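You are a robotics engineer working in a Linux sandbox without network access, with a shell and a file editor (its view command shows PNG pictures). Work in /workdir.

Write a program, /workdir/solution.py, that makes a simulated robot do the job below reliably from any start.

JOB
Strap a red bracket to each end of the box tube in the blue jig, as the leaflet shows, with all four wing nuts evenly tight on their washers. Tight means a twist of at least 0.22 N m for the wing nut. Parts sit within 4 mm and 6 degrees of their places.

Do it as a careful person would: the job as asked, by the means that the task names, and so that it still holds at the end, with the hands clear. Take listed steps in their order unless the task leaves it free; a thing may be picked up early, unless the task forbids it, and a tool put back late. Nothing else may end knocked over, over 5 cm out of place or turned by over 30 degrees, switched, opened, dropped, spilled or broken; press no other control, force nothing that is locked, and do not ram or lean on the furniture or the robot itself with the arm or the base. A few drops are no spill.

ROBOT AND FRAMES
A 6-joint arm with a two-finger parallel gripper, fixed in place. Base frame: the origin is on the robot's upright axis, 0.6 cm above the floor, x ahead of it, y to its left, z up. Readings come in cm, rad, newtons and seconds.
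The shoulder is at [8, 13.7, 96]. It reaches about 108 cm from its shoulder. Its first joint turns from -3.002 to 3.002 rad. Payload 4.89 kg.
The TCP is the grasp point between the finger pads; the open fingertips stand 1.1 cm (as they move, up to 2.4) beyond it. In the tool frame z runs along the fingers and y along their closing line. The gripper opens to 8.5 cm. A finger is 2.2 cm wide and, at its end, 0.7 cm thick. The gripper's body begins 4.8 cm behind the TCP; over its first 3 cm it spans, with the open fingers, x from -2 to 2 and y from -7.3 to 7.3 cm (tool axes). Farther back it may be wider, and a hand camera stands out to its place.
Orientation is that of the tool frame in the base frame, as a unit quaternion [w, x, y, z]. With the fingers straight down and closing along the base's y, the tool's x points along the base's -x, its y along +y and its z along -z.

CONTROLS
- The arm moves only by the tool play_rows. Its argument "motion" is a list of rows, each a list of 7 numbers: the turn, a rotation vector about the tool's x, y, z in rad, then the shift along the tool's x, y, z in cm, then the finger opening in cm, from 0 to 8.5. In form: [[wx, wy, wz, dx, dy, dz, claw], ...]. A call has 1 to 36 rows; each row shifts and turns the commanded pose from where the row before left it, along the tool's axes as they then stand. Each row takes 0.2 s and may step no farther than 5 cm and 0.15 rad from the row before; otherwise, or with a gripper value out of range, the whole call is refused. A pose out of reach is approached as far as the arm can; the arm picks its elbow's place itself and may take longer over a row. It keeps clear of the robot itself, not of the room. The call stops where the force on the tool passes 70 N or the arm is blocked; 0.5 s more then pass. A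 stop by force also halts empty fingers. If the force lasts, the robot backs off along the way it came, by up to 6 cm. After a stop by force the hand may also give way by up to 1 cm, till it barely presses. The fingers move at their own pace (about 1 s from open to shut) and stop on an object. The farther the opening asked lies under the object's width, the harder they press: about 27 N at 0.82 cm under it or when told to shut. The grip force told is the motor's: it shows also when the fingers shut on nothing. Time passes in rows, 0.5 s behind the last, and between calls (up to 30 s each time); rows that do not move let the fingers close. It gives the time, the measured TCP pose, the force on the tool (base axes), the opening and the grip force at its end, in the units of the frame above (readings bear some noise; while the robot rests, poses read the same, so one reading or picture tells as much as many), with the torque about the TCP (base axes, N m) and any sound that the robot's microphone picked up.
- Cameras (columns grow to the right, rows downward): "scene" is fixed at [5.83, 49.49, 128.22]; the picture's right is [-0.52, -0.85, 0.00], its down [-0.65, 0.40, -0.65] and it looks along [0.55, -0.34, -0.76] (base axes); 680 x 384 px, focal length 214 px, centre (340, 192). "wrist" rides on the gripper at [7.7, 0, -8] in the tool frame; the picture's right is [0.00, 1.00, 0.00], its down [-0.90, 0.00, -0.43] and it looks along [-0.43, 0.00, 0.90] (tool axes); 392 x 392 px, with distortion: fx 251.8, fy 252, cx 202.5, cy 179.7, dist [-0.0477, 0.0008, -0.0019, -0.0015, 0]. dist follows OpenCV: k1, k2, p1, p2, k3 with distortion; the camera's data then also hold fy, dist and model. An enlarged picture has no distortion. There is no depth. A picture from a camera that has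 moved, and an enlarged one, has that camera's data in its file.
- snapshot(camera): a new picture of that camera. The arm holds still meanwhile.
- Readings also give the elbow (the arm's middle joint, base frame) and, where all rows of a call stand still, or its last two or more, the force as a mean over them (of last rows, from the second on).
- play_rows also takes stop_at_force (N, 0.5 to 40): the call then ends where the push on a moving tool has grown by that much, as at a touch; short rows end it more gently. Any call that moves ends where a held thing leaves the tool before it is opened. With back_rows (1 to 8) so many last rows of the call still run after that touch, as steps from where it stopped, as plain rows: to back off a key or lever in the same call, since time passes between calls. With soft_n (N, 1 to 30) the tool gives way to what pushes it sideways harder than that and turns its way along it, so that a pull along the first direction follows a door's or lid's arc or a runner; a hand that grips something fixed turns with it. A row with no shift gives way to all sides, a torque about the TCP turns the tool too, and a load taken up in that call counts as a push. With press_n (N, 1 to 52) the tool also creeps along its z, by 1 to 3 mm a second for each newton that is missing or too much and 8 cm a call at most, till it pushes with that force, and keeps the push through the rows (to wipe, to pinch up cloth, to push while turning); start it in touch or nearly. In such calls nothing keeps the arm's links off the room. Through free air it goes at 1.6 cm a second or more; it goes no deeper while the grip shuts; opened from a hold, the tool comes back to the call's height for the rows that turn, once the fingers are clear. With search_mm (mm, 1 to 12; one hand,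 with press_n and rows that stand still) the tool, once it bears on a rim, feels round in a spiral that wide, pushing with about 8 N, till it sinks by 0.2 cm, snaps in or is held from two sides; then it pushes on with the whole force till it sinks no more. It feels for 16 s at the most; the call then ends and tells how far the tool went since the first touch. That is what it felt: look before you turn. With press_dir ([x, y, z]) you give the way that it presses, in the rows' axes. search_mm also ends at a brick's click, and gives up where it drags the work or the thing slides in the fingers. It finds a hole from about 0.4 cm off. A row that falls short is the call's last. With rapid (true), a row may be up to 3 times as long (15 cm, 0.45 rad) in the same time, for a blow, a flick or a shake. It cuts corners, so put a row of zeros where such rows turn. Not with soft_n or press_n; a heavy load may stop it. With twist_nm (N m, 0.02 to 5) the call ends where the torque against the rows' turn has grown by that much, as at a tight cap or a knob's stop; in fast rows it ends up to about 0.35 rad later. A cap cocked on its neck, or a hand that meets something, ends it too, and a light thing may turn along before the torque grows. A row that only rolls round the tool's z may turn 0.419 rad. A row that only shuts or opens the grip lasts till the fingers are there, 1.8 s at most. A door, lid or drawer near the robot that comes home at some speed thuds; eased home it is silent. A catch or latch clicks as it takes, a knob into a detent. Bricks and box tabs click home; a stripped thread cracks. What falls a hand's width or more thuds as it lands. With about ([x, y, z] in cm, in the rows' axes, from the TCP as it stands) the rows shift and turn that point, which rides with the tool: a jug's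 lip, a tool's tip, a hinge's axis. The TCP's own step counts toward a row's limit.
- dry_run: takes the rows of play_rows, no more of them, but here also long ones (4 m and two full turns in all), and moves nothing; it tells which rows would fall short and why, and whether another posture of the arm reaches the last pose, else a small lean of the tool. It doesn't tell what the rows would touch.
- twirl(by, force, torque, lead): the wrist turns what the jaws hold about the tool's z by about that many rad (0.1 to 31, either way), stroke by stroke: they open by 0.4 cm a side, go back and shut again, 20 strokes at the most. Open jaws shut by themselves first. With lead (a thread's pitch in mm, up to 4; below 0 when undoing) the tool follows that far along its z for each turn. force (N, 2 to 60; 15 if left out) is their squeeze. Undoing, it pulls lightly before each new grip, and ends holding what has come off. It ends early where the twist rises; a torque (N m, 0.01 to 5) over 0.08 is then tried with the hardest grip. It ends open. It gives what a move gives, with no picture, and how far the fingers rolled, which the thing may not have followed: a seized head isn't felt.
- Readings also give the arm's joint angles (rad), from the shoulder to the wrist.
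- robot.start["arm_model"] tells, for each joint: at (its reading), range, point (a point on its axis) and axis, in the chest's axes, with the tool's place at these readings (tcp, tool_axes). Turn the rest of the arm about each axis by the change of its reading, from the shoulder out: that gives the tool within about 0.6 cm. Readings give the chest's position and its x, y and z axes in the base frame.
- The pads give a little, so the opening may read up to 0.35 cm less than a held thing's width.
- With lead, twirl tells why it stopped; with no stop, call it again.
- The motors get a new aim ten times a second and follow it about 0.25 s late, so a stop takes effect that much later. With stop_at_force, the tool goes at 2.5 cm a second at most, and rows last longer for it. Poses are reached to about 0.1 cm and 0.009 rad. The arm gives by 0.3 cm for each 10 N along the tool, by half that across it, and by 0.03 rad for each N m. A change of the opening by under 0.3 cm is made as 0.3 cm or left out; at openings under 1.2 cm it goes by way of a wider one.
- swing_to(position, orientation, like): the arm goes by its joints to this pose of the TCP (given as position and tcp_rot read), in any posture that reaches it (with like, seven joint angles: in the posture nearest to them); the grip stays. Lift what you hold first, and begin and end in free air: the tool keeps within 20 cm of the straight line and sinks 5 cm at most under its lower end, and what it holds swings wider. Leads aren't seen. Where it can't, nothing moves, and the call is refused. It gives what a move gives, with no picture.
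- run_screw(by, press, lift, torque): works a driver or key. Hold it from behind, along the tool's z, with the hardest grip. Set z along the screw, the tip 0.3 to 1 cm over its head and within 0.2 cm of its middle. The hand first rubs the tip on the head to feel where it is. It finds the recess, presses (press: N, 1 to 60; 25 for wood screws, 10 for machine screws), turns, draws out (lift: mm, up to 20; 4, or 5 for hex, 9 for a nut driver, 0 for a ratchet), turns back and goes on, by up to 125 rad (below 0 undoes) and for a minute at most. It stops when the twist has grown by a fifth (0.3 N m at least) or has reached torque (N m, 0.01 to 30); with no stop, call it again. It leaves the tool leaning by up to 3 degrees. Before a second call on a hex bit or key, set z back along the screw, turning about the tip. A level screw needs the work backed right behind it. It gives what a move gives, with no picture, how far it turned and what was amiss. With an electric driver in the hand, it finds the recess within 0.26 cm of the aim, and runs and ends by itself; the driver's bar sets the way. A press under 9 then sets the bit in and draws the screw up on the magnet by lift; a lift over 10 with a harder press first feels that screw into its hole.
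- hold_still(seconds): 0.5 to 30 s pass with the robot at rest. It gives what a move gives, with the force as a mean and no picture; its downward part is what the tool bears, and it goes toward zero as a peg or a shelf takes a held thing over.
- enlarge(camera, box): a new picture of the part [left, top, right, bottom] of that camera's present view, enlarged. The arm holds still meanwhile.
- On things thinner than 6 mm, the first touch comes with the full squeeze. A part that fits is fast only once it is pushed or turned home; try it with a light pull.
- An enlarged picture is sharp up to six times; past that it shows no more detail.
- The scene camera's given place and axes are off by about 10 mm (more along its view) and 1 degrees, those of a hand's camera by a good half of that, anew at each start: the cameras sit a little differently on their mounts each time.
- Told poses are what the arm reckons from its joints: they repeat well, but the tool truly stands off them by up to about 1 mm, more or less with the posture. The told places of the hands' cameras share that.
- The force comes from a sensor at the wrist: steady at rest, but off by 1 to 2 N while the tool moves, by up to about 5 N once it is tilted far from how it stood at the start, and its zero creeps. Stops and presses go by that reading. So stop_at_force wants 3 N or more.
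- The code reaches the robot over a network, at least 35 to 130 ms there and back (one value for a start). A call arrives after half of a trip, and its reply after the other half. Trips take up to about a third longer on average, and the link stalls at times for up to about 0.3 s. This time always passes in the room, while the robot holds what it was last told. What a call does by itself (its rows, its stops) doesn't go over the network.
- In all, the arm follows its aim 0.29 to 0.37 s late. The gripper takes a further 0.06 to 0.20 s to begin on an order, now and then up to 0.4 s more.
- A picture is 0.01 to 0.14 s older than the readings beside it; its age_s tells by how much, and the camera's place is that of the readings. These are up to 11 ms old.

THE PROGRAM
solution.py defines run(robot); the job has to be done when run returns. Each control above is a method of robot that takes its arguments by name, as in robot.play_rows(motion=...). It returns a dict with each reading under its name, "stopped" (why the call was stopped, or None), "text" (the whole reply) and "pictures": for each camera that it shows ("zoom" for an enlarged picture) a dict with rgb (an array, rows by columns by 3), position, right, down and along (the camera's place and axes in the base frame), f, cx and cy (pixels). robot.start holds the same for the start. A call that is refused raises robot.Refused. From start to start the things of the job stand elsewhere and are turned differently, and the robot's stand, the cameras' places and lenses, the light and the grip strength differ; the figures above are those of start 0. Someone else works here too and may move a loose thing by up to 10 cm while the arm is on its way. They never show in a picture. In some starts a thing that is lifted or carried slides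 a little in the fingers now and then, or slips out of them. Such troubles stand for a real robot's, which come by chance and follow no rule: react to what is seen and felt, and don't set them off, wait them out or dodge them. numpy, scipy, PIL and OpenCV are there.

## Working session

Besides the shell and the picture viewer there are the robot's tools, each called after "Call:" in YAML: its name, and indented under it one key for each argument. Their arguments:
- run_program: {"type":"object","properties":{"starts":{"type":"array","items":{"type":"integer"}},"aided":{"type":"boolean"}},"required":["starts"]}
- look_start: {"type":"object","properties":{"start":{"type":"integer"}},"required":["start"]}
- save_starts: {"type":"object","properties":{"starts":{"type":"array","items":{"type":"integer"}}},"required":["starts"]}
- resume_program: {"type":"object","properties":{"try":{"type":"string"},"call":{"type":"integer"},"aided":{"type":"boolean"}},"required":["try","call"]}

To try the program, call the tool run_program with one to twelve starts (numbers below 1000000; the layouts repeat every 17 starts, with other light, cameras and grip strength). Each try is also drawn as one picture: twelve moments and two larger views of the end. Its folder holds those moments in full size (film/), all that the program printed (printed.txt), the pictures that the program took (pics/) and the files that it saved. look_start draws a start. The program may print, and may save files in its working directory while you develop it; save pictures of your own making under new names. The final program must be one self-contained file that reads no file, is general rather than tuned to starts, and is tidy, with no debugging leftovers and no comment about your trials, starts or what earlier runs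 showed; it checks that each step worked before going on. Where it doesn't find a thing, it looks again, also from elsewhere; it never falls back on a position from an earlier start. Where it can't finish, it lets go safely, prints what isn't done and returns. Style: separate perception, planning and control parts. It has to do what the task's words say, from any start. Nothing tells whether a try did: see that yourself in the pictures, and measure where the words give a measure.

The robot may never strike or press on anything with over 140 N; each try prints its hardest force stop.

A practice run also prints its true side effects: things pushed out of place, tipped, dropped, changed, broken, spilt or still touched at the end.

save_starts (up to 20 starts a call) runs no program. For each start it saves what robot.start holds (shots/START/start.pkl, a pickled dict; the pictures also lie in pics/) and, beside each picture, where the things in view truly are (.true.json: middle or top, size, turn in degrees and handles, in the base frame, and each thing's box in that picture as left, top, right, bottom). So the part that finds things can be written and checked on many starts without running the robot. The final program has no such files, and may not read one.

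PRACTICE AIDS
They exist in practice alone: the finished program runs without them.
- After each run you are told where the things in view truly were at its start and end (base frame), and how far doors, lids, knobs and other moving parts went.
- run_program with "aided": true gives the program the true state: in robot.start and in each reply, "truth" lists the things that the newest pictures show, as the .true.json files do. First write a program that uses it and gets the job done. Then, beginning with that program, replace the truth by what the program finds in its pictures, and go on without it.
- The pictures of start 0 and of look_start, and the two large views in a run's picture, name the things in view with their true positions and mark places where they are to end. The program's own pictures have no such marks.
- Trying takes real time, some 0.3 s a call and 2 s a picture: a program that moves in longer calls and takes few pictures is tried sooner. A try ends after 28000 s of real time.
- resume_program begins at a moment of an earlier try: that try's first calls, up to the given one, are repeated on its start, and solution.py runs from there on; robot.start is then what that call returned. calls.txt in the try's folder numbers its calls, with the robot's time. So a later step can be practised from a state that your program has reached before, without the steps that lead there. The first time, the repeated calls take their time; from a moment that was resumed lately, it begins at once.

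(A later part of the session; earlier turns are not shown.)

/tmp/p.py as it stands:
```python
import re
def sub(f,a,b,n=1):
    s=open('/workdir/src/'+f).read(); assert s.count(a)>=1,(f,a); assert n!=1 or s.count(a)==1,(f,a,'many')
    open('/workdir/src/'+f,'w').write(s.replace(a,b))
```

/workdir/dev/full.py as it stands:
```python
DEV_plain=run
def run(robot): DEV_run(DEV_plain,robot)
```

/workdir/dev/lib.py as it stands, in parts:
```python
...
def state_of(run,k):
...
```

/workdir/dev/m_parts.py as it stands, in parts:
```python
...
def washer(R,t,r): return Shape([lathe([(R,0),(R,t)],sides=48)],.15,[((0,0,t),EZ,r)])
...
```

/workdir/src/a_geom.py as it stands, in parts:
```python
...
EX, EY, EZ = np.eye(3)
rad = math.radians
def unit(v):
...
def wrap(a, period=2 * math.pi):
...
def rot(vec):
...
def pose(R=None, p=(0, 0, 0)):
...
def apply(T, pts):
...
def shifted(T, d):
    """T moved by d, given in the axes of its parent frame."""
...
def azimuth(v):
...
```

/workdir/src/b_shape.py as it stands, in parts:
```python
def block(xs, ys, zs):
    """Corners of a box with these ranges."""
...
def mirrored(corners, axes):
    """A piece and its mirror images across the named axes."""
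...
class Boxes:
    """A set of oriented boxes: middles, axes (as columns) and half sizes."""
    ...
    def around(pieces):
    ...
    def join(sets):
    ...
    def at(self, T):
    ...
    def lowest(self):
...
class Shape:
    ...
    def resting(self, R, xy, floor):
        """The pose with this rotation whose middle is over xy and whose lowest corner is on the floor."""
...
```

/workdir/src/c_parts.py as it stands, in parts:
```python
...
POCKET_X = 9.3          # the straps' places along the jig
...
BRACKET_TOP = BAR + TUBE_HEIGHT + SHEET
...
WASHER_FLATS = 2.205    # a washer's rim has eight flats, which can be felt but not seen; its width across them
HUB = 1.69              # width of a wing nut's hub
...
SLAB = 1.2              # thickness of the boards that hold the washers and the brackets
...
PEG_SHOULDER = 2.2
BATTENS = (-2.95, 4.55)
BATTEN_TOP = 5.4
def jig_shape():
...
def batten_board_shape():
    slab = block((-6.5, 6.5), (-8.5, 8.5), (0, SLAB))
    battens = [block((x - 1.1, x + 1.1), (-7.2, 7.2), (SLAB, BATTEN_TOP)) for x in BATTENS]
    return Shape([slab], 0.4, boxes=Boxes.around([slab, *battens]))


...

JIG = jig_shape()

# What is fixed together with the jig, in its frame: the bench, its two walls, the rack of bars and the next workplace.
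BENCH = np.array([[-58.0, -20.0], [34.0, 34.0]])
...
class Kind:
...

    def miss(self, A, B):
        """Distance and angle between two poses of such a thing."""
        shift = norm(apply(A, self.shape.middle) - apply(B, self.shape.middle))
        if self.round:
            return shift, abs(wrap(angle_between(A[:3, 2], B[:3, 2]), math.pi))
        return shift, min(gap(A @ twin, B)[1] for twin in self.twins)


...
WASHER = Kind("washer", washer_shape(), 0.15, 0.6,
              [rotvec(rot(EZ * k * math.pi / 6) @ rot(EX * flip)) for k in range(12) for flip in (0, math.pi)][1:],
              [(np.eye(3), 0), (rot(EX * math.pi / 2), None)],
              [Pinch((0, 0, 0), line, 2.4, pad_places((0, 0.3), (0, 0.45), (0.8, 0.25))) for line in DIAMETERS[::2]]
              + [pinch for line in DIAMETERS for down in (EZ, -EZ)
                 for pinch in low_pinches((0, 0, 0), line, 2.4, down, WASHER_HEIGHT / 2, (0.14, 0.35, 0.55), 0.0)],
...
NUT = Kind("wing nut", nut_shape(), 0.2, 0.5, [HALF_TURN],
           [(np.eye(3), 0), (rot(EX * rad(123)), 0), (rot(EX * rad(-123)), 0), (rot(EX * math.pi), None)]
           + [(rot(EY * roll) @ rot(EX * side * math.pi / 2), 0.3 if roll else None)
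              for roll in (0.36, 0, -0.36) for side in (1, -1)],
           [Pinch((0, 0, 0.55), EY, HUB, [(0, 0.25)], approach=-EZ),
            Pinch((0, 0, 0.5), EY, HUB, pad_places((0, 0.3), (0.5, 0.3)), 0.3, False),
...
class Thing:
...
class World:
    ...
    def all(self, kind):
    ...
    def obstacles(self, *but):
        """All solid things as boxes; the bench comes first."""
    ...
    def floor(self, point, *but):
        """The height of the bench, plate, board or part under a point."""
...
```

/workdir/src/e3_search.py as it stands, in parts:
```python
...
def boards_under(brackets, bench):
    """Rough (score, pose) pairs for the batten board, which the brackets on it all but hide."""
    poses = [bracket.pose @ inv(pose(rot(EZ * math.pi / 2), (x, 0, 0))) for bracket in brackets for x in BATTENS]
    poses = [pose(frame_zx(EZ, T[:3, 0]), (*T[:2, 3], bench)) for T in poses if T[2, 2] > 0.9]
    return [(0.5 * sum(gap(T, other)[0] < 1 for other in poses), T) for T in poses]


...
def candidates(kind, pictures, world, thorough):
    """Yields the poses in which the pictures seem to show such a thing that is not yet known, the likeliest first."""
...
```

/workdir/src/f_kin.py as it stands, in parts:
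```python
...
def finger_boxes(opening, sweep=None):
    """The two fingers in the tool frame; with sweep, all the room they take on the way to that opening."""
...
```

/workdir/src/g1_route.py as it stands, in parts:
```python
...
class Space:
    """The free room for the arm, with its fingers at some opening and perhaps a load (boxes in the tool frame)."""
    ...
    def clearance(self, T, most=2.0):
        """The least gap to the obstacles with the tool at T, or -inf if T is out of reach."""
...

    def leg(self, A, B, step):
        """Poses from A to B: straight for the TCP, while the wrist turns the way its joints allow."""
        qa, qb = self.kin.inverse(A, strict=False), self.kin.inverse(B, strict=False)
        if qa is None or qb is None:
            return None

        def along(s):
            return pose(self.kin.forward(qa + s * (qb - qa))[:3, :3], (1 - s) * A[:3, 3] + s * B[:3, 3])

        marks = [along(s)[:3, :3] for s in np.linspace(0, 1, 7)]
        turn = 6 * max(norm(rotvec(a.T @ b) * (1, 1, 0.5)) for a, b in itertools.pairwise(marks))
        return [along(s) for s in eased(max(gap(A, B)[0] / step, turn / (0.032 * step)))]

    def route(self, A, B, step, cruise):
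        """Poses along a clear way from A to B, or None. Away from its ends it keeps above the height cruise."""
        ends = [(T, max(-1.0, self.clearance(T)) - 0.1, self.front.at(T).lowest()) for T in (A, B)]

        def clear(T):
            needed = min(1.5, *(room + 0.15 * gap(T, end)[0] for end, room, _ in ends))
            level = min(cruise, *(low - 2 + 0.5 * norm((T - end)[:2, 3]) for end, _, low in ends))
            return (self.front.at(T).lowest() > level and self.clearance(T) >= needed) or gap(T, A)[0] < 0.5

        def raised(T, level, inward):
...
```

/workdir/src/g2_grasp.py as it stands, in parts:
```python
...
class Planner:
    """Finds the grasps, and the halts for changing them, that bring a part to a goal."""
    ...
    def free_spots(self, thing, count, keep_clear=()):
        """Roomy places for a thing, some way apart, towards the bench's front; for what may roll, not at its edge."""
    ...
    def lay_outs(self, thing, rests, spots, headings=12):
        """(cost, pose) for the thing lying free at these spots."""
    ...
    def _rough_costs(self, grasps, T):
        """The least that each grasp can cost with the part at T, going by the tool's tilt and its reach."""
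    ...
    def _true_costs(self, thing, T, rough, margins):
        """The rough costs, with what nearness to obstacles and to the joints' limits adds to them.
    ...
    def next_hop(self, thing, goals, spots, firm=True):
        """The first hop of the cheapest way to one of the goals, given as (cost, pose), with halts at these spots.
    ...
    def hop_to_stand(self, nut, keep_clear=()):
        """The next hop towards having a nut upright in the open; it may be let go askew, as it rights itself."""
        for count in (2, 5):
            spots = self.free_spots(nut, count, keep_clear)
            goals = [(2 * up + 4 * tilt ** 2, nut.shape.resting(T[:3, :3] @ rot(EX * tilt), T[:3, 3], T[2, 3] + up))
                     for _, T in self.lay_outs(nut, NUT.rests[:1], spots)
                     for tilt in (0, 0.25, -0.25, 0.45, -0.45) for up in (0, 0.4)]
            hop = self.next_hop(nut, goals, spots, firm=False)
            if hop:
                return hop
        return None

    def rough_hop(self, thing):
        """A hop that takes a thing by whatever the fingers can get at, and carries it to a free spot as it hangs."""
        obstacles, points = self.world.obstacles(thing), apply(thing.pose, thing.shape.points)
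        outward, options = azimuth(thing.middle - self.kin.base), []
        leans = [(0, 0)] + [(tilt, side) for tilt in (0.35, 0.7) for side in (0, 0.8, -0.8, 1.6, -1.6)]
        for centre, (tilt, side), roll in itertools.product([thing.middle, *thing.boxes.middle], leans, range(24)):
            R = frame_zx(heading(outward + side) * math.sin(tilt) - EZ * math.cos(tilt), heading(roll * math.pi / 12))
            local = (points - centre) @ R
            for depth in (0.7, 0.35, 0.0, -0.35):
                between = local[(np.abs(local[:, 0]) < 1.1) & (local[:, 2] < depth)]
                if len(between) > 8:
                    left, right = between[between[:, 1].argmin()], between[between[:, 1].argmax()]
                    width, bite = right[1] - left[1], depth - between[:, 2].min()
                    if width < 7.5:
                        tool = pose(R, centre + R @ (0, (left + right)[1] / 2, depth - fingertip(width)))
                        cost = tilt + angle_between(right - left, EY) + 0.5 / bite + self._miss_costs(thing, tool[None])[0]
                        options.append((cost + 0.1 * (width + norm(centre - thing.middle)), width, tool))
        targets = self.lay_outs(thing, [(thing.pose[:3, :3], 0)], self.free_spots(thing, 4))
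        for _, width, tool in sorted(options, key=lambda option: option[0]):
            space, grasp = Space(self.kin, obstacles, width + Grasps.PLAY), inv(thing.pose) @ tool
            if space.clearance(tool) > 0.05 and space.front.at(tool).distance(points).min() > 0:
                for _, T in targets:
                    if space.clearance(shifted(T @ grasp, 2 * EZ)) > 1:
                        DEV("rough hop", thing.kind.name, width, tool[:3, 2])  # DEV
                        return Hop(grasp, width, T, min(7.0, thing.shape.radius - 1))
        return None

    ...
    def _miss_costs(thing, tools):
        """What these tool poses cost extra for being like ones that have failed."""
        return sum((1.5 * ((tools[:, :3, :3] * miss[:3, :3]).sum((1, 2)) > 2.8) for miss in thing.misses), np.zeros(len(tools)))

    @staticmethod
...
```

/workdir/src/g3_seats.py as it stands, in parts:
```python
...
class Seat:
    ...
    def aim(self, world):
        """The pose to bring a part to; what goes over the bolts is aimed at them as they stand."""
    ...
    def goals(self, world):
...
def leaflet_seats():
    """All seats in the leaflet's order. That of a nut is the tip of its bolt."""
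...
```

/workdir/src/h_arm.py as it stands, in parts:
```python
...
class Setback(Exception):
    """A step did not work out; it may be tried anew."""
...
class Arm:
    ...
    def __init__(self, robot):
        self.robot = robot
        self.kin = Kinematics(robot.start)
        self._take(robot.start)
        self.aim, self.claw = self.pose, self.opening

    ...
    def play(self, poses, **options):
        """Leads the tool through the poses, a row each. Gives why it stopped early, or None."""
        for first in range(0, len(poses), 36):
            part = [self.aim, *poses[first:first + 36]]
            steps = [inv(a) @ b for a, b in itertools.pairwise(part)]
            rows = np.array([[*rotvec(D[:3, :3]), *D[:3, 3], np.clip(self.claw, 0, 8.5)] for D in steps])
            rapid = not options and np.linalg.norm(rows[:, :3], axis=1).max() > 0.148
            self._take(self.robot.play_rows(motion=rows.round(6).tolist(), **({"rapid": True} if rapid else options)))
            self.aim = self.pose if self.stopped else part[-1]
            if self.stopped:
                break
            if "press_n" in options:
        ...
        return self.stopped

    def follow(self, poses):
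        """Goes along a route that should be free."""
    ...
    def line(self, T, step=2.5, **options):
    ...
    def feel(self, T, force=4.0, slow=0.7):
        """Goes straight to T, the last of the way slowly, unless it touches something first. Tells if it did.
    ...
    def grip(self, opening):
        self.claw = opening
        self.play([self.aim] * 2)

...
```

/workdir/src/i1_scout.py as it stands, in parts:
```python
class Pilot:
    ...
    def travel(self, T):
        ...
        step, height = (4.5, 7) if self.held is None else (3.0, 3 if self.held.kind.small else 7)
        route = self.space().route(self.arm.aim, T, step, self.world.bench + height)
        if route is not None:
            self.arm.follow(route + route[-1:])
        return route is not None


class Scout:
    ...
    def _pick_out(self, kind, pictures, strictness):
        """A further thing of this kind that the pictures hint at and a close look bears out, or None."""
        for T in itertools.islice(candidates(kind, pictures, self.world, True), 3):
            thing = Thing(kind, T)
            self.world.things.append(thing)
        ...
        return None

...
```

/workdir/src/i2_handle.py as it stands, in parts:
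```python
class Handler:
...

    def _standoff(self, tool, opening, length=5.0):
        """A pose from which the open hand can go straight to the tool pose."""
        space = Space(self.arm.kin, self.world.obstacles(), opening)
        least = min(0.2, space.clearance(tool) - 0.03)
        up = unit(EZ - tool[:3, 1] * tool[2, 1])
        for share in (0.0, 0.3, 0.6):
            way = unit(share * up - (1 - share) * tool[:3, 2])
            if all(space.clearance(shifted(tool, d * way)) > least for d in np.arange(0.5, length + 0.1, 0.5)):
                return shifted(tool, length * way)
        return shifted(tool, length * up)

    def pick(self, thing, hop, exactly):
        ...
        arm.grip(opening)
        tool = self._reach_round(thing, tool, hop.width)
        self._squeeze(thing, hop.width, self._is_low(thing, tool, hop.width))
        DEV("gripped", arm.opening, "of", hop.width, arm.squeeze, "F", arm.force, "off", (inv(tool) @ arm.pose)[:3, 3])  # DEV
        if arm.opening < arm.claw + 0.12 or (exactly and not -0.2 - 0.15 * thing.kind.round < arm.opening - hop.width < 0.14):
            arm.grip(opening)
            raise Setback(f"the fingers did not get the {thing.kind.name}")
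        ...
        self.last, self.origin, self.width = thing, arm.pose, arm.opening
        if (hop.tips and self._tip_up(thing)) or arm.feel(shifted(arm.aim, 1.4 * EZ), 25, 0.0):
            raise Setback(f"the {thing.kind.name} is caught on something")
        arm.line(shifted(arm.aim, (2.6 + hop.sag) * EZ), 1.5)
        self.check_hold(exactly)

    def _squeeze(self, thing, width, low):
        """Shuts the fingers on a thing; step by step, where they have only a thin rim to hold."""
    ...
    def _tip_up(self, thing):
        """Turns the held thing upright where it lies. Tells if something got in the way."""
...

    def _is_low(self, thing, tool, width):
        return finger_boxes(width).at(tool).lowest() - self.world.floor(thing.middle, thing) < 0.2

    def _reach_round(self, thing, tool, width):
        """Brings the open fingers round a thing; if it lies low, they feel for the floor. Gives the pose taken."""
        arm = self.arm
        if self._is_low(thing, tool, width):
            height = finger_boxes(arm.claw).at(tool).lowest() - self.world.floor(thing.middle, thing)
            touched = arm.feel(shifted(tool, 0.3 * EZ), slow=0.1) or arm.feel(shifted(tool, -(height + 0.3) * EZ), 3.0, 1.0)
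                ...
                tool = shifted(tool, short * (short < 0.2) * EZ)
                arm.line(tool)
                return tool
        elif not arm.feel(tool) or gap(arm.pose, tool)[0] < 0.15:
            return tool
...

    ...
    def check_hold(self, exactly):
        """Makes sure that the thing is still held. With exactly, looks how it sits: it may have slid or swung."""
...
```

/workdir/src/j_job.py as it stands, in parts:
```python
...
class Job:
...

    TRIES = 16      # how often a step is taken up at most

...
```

View /workdir/v/a.png

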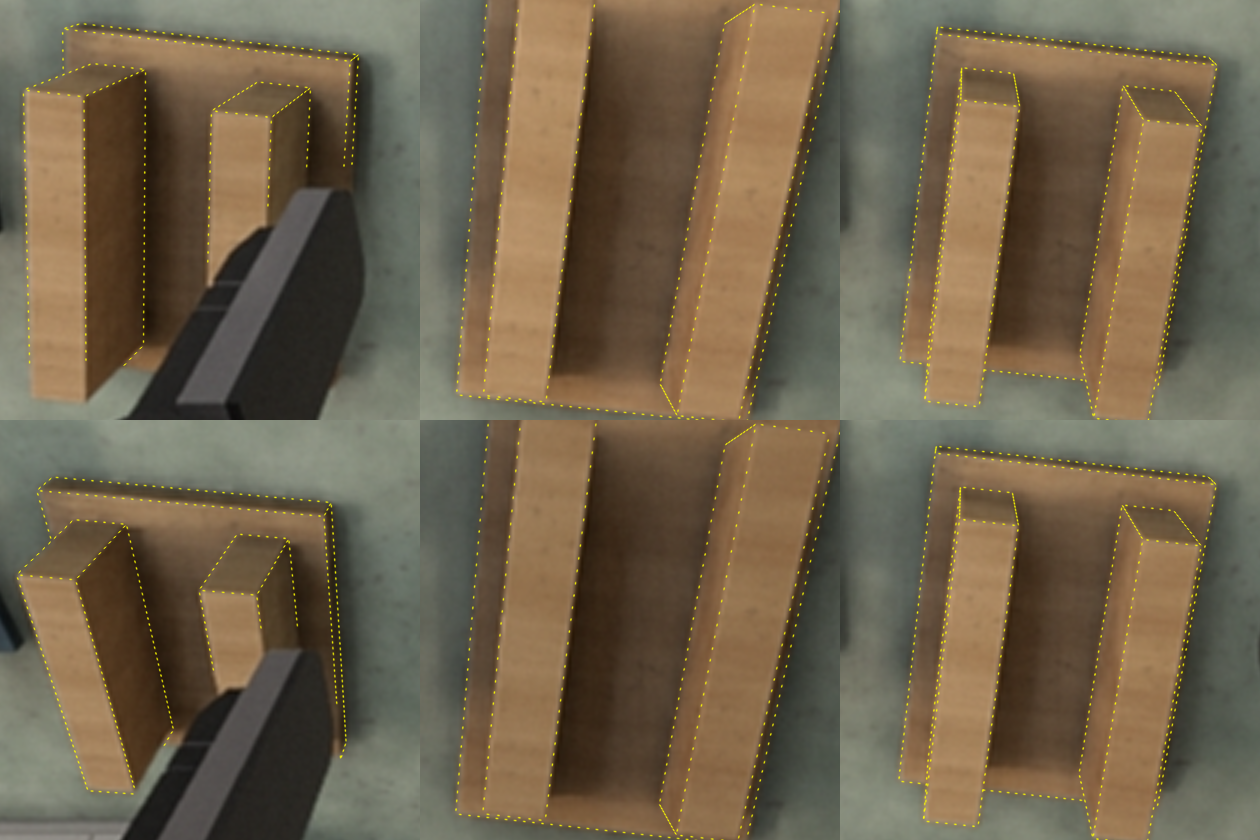

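```bash
cd /workdir && python - <<'E'
exec(open('/workdir/dev/p.py').read())
sub('c_parts.py','BATTENS = (-2.95, 4.55)','BATTENS = (-3.55, 3.95)')
sub('c_parts.py','block((x - 1.1, x + 1.1), (-7.2, 7.2), (SLAB, BATTEN_TOP))','block((x - 1.2, x + 1.2), (-7, 7), (SLAB, BATTEN_TOP))')
sub('e3_search.py','(x, 0, 0))) for bracket in brackets','(x + 0.65, 0, 0))) for bracket in brackets')
sub('i1_scout.py','candidates(kind, pictures, self.world, True), 3)','candidates(kind, pictures, self.world, True), 5)')
sub('c_parts.py','''JIG = jig_shape()
''','''JIG = jig_shape()
ASSEMBLY = Boxes.around(mirrored(block((POCKET_X - 1.65, POCKET_X + 2.15), (-7.8, 7.8), (0, BRACKET_TOP)), "x"))
''')
# route: second pass with less room
sub('g1_route.py','''    def route(self, A, B, step, cruise):
        """Poses along a clear way from A to B, or None. Away from its ends it keeps above the height cruise."""''',
'''    def route(self, A, B, step, cruise, berth):
        """Poses along a clear way from A to B, or None.

        Away from its ends it keeps above the height cruise, and gives all things that berth.
        """''')
sub('g1_route.py','needed = min(1.5, *(room','needed = min(berth, *(room')
sub('i1_scout.py','''        route = self.space().route(self.arm.aim, T, step, self.world.bench + height)
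        if route is not None:
            self.arm.follow(route + route[-1:])
        return route is not None
''','''        for pace, berth in ((1.0, 1.5), (0.5, 0.5)):
            route = self.space().route(self.arm.aim, T, pace * step, self.world.bench + height, berth)
            if route is not None:
                self.arm.follow(route + route[-1:])
                return True
        return False
''')
# halts for nuts must allow the final grasp
sub('g2_grasp.py','''                     for _, T in self.lay_outs(nut, NUT.rests[:1], spots)
''','''                     for _, T in self.lay_outs(nut, NUT.rests[:1], spots) if self._leaves_hub_free(nut, T)
''')
sub('g2_grasp.py','''    def rough_hop(self, thing):''','''    def _leaves_hub_free(self, nut, T):
        """Whether a nut that stands at T can be taken by its hub, even when the brackets are in their places."""
        grasps = self.grasps(NUT)
        space = Space(self.kin, Boxes.join([self.world.obstacles(nut)[1:], ASSEMBLY.at(self.world.jig)]), HUB + 1)
        return any(space.clearance(T @ grasp) > 0.4 for grasp in grasps.poses[grasps.firm])

    def rough_hop(self, thing):''')
sub('g2_grasp.py','''        """What these tool poses cost extra for being like ones that have failed."""
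        return sum((1.5 * ((tools[:, :3, :3] * miss[:3, :3]).sum((1, 2)) > 2.8) for miss in thing.misses), np.zeros(len(tools)))
''','''        """What these tool poses cost extra for being like ones that have failed, or for meeting a washer's flats alike."""
        costs, lines = np.zeros(len(tools)), np.arctan2(tools[:, 1, 1], tools[:, 0, 1])
        for miss in thing.misses:
            costs += 1.5 * ((tools[:, :3, :3] * miss[:3, :3]).sum((1, 2)) > 2.8)
            costs += 2.0 * (thing.kind is WASHER) * (np.abs(wrap(lines - azimuth(miss[:3, 1]), math.pi / 4)) < rad(7.5))
        return costs
''')
# handling
sub('i2_handle.py','''    def _standoff(self, tool, opening, length=5.0):
        """A pose from which the open hand can go straight to the tool pose."""
        space = Space(self.arm.kin, self.world.obstacles(), opening)
        least = min(0.2, space.clearance(tool) - 0.03)
        up = unit(EZ - tool[:3, 1] * tool[2, 1])
        for share in (0.0, 0.3, 0.6):
            way = unit(share * up - (1 - share) * tool[:3, 2])
            if all(space.clearance(shifted(tool, d * way)) > least for d in np.arange(0.5, length + 0.1, 0.5)):
                return shifted(tool, length * way)
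        return shifted(tool, length * up)
''','''    def _standoff(self, tool, opening):
        """A pose from which the open hand can go straight to the tool pose."""
        space = Space(self.arm.kin, self.world.obstacles(), opening)
        return shifted(tool, 5 * space.way_out(tool, -tool[:3, 2], unit(EZ - tool[:3, 1] * tool[2, 1])))
''')
sub('g1_route.py','''    def leg(self, A, B, step):''','''    def way_out(self, T, first, last):
        """A direction in which the tool can leave T, as near to the first as may be; failing that, the least cramped."""
        enough = min(0.2, self.clearance(T) - 0.03)
        ways = [unit((1 - share) * first + share * last) for share in (0.0, 0.3, 0.6, 1.0)]
        return max(ways, key=lambda way: min(enough, *(self.clearance(shifted(T, 0.5 * k * way)) for k in range(1, 11))))

    def leg(self, A, B, step):''')
sub('i2_handle.py','''        tool = self._reach_round(thing, tool, hop.width)
        self._squeeze(thing, hop.width, self._is_low(thing, tool, hop.width))
''','''        low = finger_boxes(hop.width).at(tool).lowest() - self.world.floor(thing.middle, thing) < 0.2
        tool = self._reach_round(thing, tool, low)
        self._squeeze(thing, hop.width, low)
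''')
sub('i2_handle.py','''        if arm.opening < arm.claw + 0.12 or (exactly and not -0.2 - 0.15 * thing.kind.round < arm.opening - hop.width < 0.14):
''','''        if not self._has_got(thing, hop.width, low, exactly):
''')
sub('i2_handle.py','''        if (hop.tips and self._tip_up(thing)) or arm.feel(shifted(arm.aim, 1.4 * EZ), 25, 0.0):
            raise Setback(f"the {thing.kind.name} is caught on something")
        arm.line(shifted(arm.aim, (2.6 + hop.sag) * EZ), 1.5)
        self.check_hold(exactly)
''','''        if (hop.tips and self._tip_up(thing)) or self._lift(hop.sag):
            raise Setback(f"the {thing.kind.name} is caught on something")
        self.check_hold(exactly)

    def _has_got(self, thing, width, low, exactly):
        """Whether the opening tells of a sound grip. A washer that is taken off the floor stays in only by two flats."""
        opening = self.arm.opening
        if thing.kind is WASHER and low and width > 2 and len(thing.misses) < 9:
            return abs(opening - WASHER_FLATS) < 0.028
        return opening > self.arm.claw + 0.12 and (not exactly or -0.2 - 0.15 * thing.kind.round < opening - width < 0.14)

    def _lift(self, sag):
        """Lifts the held thing, aslant if something hangs over the hand. Tells if something got in the way."""
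        arm = self.arm
        way = self.pilot.space().way_out(arm.aim, EZ, -arm.aim[:3, 2])
        return arm.feel(shifted(arm.aim, 1.4 * way), 25, 0.0) or bool(arm.line(shifted(arm.aim, (2.6 + sag) * way), 1.5))
''')
sub('i2_handle.py','''    def _is_low(self, thing, tool, width):
        return finger_boxes(width).at(tool).lowest() - self.world.floor(thing.middle, thing) < 0.2

    def _reach_round(self, thing, tool, width):
        """Brings the open fingers round a thing; if it lies low, they feel for the floor. Gives the pose taken."""
        arm = self.arm
        if self._is_low(thing, tool, width):
''','''    def _reach_round(self, thing, tool, low):
        """Brings the open fingers round a thing; if it lies low, they feel for the floor. Gives the pose taken.

        On a washer they have to scrape along the floor.
        """
        arm = self.arm
        if low:
''')
sub('i2_handle.py','''                arm.line(tool)
                return tool
''','''                arm.line(shifted(tool, -0.08 * (thing.kind is WASHER) * EZ))
                return tool
''')
sub('h_arm.py','''np.clip(self.claw, 0, 8.5)] for D in steps])''','''self.claw] for D in steps])''')
sub('h_arm.py','''        self.claw = opening
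        self.play''','''        self.claw = float(np.clip(opening, 0, 8.5))
        self.play''')
sub('h_arm.py','self.aim, self.claw = self.pose, self.opening','self.aim, self.claw = self.pose, min(self.opening, 8.5)')
sub('j_job.py','TRIES = 16 ','TRIES = 24 ')
E
grep -n "def wrap" -A2 src/a_geom.py; cat dev/t_stuck.py dev/t_wash.py dev/t_nuts.py
```

```text
28:def wrap(a, period=2 * math.pi):
29-    return (a + period / 2) % period - period / 2
30-
exec(open('/workdir/dev/lib.py').read())
def DEV(*a): pass
L,S,W,kin=state_of(sys.argv[1],int(sys.argv[2])); P=Planner(kin,W); kind=KINDS[sys.argv[3]]
W.things=[t for t in W.things if t.fitted or not t.kind.pinches]
job=Job.__new__(Job); job.world,job.planner=W,P
seat=[s for s in leaflet_seats() if s.kind is kind][3]; rng=np.random.default_rng(0); res=[]; t0=time.time()
while len(res)<int(sys.argv[4]):
    p=np.array([rng.uniform(-20,30),rng.uniform(-14,14),1.5]); c=apply(W.jig,p)
    R=rot(EZ*rng.uniform(0,6.3))@kind.rests[rng.choice([0,1,2,4,5,8,9]) if kind is NUT else 0][0]
    th=Thing(kind,kind.shape.resting(R,c,W.floor(c)))
    if W.obstacles().grown(-0.05).distance(apply(th.pose,kind.shape.points)).min()<=0: continue
    W.things.append(th); h=job.plan(th,seat); r='ok' if h else 'rough' if P.rough_hop(th) else 'STUCK'; W.things.remove(th); res.append(r)
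    if r!='ok': print(r,p[:2].round(1),round(math.degrees(math.acos(R[2,2]))),end='; ')
print(); print({r:res.count(r) for r in set(res)},time.time()-t0)
exec(open('/workdir/dev/lib.py').read())
def ws(r,h,t): return Shape([lathe([(r, -t / 2), (r, t / 2)], sides=40)], 0.15,[((0, 0, s * t / 2), s * EZ, h) for s in (1, -1)])
obs=[]
for run in ('022_start5','022_start7'):
    L=load(run)
    for e in L['events']:
        if e['name']=='fit' and e['kind']=='washer' and e['tag']=='examine' and e['T'][2,3]-e['jig'][2,3]<3 and e['score']>.6:
            obs.append(([mkpic(L['pics'][i]) for i in e['pics']],e['T'],e['jig']))
for sh in (ws(1.2,.435,.2),ws(1.2,.435,.14),ws(1.2,.435,.12),WASHER.shape):
  for re in ((0.1,.06,.04,.03,.03),NEAR):
    F=[fit(sh,T,P,re) for P,T,J in obs]
    z=np.array([f[0][2,3]-o[2][2,3] for f,o in zip(F,obs)])
    print(np.mean([f[1] for f in F]).round(3),z[z>0].mean().round(3),z[z<0].mean().round(3))
exec(open('/workdir/dev/lib.py').read())
G={}; OUT=[]
def DEV(*a): OUT.append(str(a[-1]).replace(' ','') if a[0]=='plan' else 'ROUGH')
for s in map(int,sys.argv[1:]):
    L=survey_log(s); J=L['J']; W=truth_world(uniq(L['things']),J); W.surveyed=True; kin=Kinematics(pickle.load(open(f'/workdir/shots/{s}/start.pkl','rb')))
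    P=Planner(kin,W); P._grasps=G; t=time.time(); OUT.clear()
    zone = Boxes.join([JIG.boxes.at(W.jig).grown(2.5), *(strap.boxes for strap in W.loose(STRAP))])
    def go(n):
        hop=P.hop_to_stand(n,[sp for st in W.loose(STRAP)[:1] for sp in P.free_spots(st,1)]) or P.rough_hop(n)
        OUT.append(f"{apply(inv(J),n.middle)[:2].round().astype(int).tolist()}>{apply(inv(J),hop.target[:3,3])[:2].round().astype(int).tolist() if hop else None};".replace(' ',''))
        if hop: n.pose=hop.target
    early=W.near(zone,2.5,[NUT])
    for n in early: go(n)
    OUT.append('|')
    for seat in leaflet_seats()[:9]:
        th=min(W.loose(seat.kind),key=lambda t:norm(t.middle-seat.aim(W)[:3,3]),default=None)
        if th is None: continue
        th.pose=J@seat.place; th.fitted=True
    for n in sorted(W.all(NUT),key=lambda n:n not in early):
        if n.pose[2,2]<0.8: go(n)
        W.things.remove(n)
    print(s,round(time.time()-t),' '.join(OUT))
```

```bash
cd /workdir && sed -i 's/if kind is NUT else 0\]/if kind is NUT else int(sys.argv[5])]/' dev/t_stuck.py && (timeout 550 python dev/t_stuck.py 036_start54 15 washer 40 0; timeout 300 python dev/t_stuck.py 036_start54 15 washer 15 1) > /tmp/a.txt 2>&1 & cd /workdir; timeout 560 python dev/t_nuts.py 0 1 2 3 4 5 6 7 8 9 10 11 12 13 14 15 16 2>&1 | cut -c1-400; wait; cat /tmp/a.txt
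```

```text
0 6 [(10,10,3.8,1.5)] [8,13]>[0,-12]; ROUGH [12,15]>[7,-12]; [(0,0,3.8,0.9)] [13,8]>[-7,-12]; [(30,46,3.8,3.2)] [15,-8]>[14,-15]; | [(7,7,3.8,0.6),(63,46,3.8,2.6)] [8,-12]>[0,-11];
1 11 [(10,10,3.8,0.6)] [9,8]>[0,-12]; [(30,46,3.8,1.6)] [14,-7]>[-7,-12]; | [(30,46,3.8,1.5)] [11,-14]>[0,-12]; [(30,3,3.8,0.7),(53,44,3.8,3.0)] [31,13]>[-19,-5];
2 8 [(40,36,3.8,1.4)] [10,-11]>[0,-12]; | [(10,66,3.8,1.9)] [16,-16]>[0,-12]; ROUGH [29,17]>[1,-12]; [(40,36,3.8,1.4)] [27,-12]>[0,-12];
3 20 [(40,36,3.8,1.4)] [5,-13]>[0,-12]; [(3,3,3.8,2.2),(63,46,3.8,2.6)] [8,1]>[6,-11]; [(10,11,2.0,1.7),(6,65,3.76,3.3)] [5,15]>[18,-8]; | [(63,46,3.8,2.6)] [6,-12]>[0,-12]; [(6,65,3.76,3.3)] [18,-9]>[0,-12]; [(0,64,3.8,2.4)] [30,-12]>[18,-10];
4 3 [(40,36,3.8,1.4)] [18,-1]>[0,-11]; | [(10,66,3.8,1.9)] [11,-16]>[0,-12]; ROUGH [30,11]>[0,-12]; ROUGH [25,17]>[0,-12];
5 14 ROUGH [11,-9]>[2,-11]; ROUGH [16,11]>[7,-13]; [(20,56,3.8,2.8)] [10,12]>[-6,-12]; | [(30,46,3.8,1.5)] [0,-12]>[0,-15]; [(20,13,3.8,0.7),(53,56,3.8,2.8)] [6,-12]>[12,-11]; [(40,36,3.8,1.4)] [19,-16]>[0,-12];
6 26 [(30,9,2.0,3.1),(6,65,3.76,3.3)] [10,12]>[0,-11]; [(50,26,3.8,1.5)] [4,15]>[8,-11]; [(20,56,3.8,2.4)] [14,8]>[-31,-6]; ROUGH [-5,0]>[-18,-7]; | [(6,65,3.76,3.3)] [0,-12]>[-10,-12]; [(3,3,3.8,0.5),(53,44,3.8,3.0)] [-19,-6]>[-18,-6];
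7 8 | [(0,64,3.8,2.6)] [27,0]>[11,-12]; [(40,36,3.8,1.4)] [21,-13]>[0,-12]; [(40,36,3.8,1.4)] [25,-11]>[0,-12]; ROUGH [27,14]>[-1,-12];
8 6 [(53,44,3.8,2.9)] [10,-10]>[0,-12]; ROUGH [12,-3]>[7,-11]; | [(53,44,3.8,2.7)] [6,-12]>[0,-12]; [(20,56,3.8,1.7)] [22,15]>[-19,-6];
9 8 ROUGH [6,6]>[0,-12]; | [(9,74,3.8,3.3)] [0,-12]>[0,-12]; [(20,56,3.8,1.5)] [23,-1]>[0,-12]; [(10,66,3.8,1.9)] [11,-14]>[0,-12]; [(40,36,3.8,1.4)] [31,-4]>[0,-12];
10 19 [(10,10,3.76,1.0)] [6,8]>[0,-12]; [(10,11,2.0,2.5),(6,65,3.76,3.3)] [12,16]>[8,-11]; | [(6,65,3.76,3.3)] [8,-12]>[0,-12]; [(0,21,2.0,2.1),(6,65,3.76,3.3)] [30,-3]>[0,-13]; [(30,46,3.8,2.3)] [29,13]>[0,-12];
11 6 [(10,10,3.76,0.8)] [7,8]>[0,-12]; [(53,44,3.8,3.6)] [12,-6]>[8,-12]; [(0,64,3.8,3.1)] [6,14]>[-33,-6]; | ROUGH [19,-13]>[1,-11];
12 18 [(43,54,3.8,3.0)] [1,1]>[0,-12]; ROUGH [14,-4]>[7,-12]; [(0,21,2.0,2.6),(6,65,3.76,3.3)] [15,3]>[14,-11]; | [(35,27,3.8,1.1),(63,46,3.8,2.6)] [8,-12]>[0,-11]; [(6,65,3.76,3.3)] [14,-12]>[11,-12]; [(20,56,3.8,1.5)] [24,-1]>[0,-12];
13 21 [(0,64,3.8,2.4)] [8,15]>[11,-12]; [(9,7,3.8,1.5),(53,44,3.8,3.0)] [13,-5]>[0,-11]; | [(53,44,3.8,2.8)] [0,-12]>[0,-12]; [(20,56,3.8,1.8)] [21,18]>[0,-12];
14 15 [(0,64,3.8,2.8)] [-1,14]>[0,-12]; [(29,3,3.8,2.1),(63,46,3.8,2.6)] [8,9]>[8,-11]; [(10,11,2.0,1.9),(6,65,3.76,3.3)] [15,-7]>[-8,-11]; | [(63,46,3.8,2.6)] [8,-12]>[0,-12]; [(6,65,3.76,3.3)] [-7,-12]>[-1,-12]; [(20,56,3.8,1.5)] [29,-6]>[0,-12];
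15 16 [(40,36,3.8,1.4)] [7,-12]>[0,-12]; | ROUGH [24,-13]>[1,-13]; [(10,23,3.8,0.8),(53,44,3.8,3.0)] [21,15]>[1,-11]; [(60,30,3.8,2.0)] [17,-15]>[0,-12];
16 33 [(0,21,2.0,2.2),(6,65,3.76,3.3)] [9,-9]>[0,-11]; | [(6,65,3.76,3.3)] [0,-12]>[0,-12]; [(0,64,3.8,2.5)] [16,13]>[0,-12]; [(10,54,3.8,2.0)] [9,-15]>[0,-12]; [(10,74,3.8,4.6)] [30,3]>[0,-12];
STUCK [11.8 -6.4] 0; STUCK [-2.1  2. ] 0; STUCK [1.3 3.4] 0; STUCK [4.9 0.8] 0; rough [ 8.1 -6.8] 0; 
{'ok': 35, 'rough': 1, 'STUCK': 4} 22.789231538772583
STUCK [10.3  6.4] 90; rough [ 22.9 -13.1] 90; rough [-11.2  10.2] 90; rough [-13.8   4.8] 90; rough [29.   5.2] 90; rough [14.4 -3.1] 90; rough [16.1  0.7] 90; rough [ 4.3 10.9] 90; rough [24.5 -7.6] 90; rough [-15.8   9.3] 90; rough [-8.  10.5] 90; rough [-3.2 -9.8] 90; rough [19.8 -7.5] 90; rough [ 0.2 -8.4] 90; 
{'STUCK': 1, 'ok': 1, 'rough': 13} 64.47318387031555
```

```bash
cd /workdir && cat > /tmp/t.py <<'E'
exec(open('/workdir/dev/lib.py').read())
L,S,W,kin=state_of('036_start54',15); P=Planner(kin,W); kind=WASHER
W.things=[t for t in W.things if t.fitted or not t.kind.pinches]
seat=[s for s in leaflet_seats() if s.kind is kind][3]
c=apply(W.jig,(22.9,-13.1,0)); th=Thing(kind,kind.shape.resting(rot(EZ*1.0)@kind.rests[1][0],c,W.bench)); W.things.append(th)
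G=P.grasps(kind); print(len(G.poses))
c0=P._true_costs(th,th.pose,P._rough_costs(G,th.pose),P.AT_START)
cg=np.min([P._true_costs(th,T,P._rough_costs(G,T),P.AT_GOAL) for _,T in seat.goals(W)],0)
ang=lambda k: round(math.degrees(math.acos(np.clip(abs(G.poses[k][2,2]),0,1))))
import collections
print(collections.Counter(ang(k) for k in np.nonzero(np.isfinite(c0))[0])); print(collections.Counter(ang(k) for k in np.nonzero(np.isfinite(cg))[0]))
print(np.isfinite(c0+cg).sum()); t=time.time(); print(P.next_hop(th,seat.goals(W),[]) is None,time.time()-t)
E
python /tmp/t.py
```

```text
2304
Counter({80: 16, 70: 15, 60: 8, 90: 8, 50: 6, 40: 4, 30: 3, 32: 2})
Counter({8: 192, 20: 144, 32: 96, 0: 72, 10: 48, 30: 48, 40: 48, 50: 48})
0
True 3.9286985397338867
```

```bash
cd /workdir && python - <<'E'
exec(open('/workdir/dev/p.py').read())
sub('c_parts.py','''    def miss(self, A, B):''','''    def toppled(self, R):
        """A rotation like R in which to let go of such a thing; what is round is not left standing on its rim."""
        return rot(math.copysign(0.5 * self.round, R[2, 2]) * np.cross(R[:, 2], EZ)) @ R

    def miss(self, A, B):''')
sub('g2_grasp.py','[(thing.pose[:3, :3], 0)], self.free_spots(thing, 4))','[(thing.kind.toppled(thing.pose[:3, :3]), 0)], self.free_spots(thing, 4))')
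E
timeout 300 python dev/t_stuck.py 036_start54 15 washer 6 1; timeout 280 python dev/t_plan.py strap,tube,bracket,washer 1 4 8 9 2>&1 | cut -c1-200 | tail -30; sh mk.sh dev/full.py
```

```text
STUCK [10.3  6.4] 90; rough [ 22.9 -13.1] 90; rough [-11.2  10.2] 90; rough [-13.8   4.8] 90; rough [29.   5.2] 90; 
{'rough': 4, 'STUCK': 1, 'ok': 1} 25.419016361236572
1 22 [(2,2,0.25,0.3),(42,50,0.78,1.8)] [(2,2,0.25,0.3),(42,50,0.78,1.8)] [(0,0,4.0,0.2)] [(0,0,3.8,0.8)] [(0,0,3.8,0.8)] [(0,0,2.4,0.6)] [(0,0,2.4,0.6)] [(0,0,2.4,0.6)] [(0,0,2.4,0.7)]
4 18 [(2,2,0.25,0.4),(42,50,0.78,1.8)] [(2,2,0.25,0.5),(42,50,0.78,1.8)] [(0,0,4.0,0.2)] [(0,0,3.8,0.8)] [(0,0,3.8,1.1)] [(10,10,2.4,1.0)] [(0,0,2.4,0.7)] [(0,0,2.4,0.7)] [(20,20,2.4,1.2)]
8 20 [(2,2,0.25,0.3),(42,50,0.78,1.8)] [(2,2,0.25,0.3),(42,50,0.78,1.8)] [(0,0,4.0,0.2)] [(0,0,3.8,1.0)] [(0,0,3.8,1.5)] [(0,0,2.4,0.5)] [(0,0,2.4,0.5)] [(0,0,2.4,0.5)] [(0,0,2.4,0.5)]
9 14 [(2,2,0.25,0.8),(42,50,0.78,1.8)] [(2,2,0.25,0.3),(42,50,0.78,1.8)] [(0,0,4.0,0.2)] [(0,0,3.8,0.8)] [(0,0,3.8,1.1)] [(0,0,2.4,0.5)] [(0,0,2.4,0.5)] [(0,0,2.4,0.5)] [(0,0,2.4,0.5)]
{'strap': 3536, 'tube': 32, 'bracket': 1386, 'washer': 2304}
```

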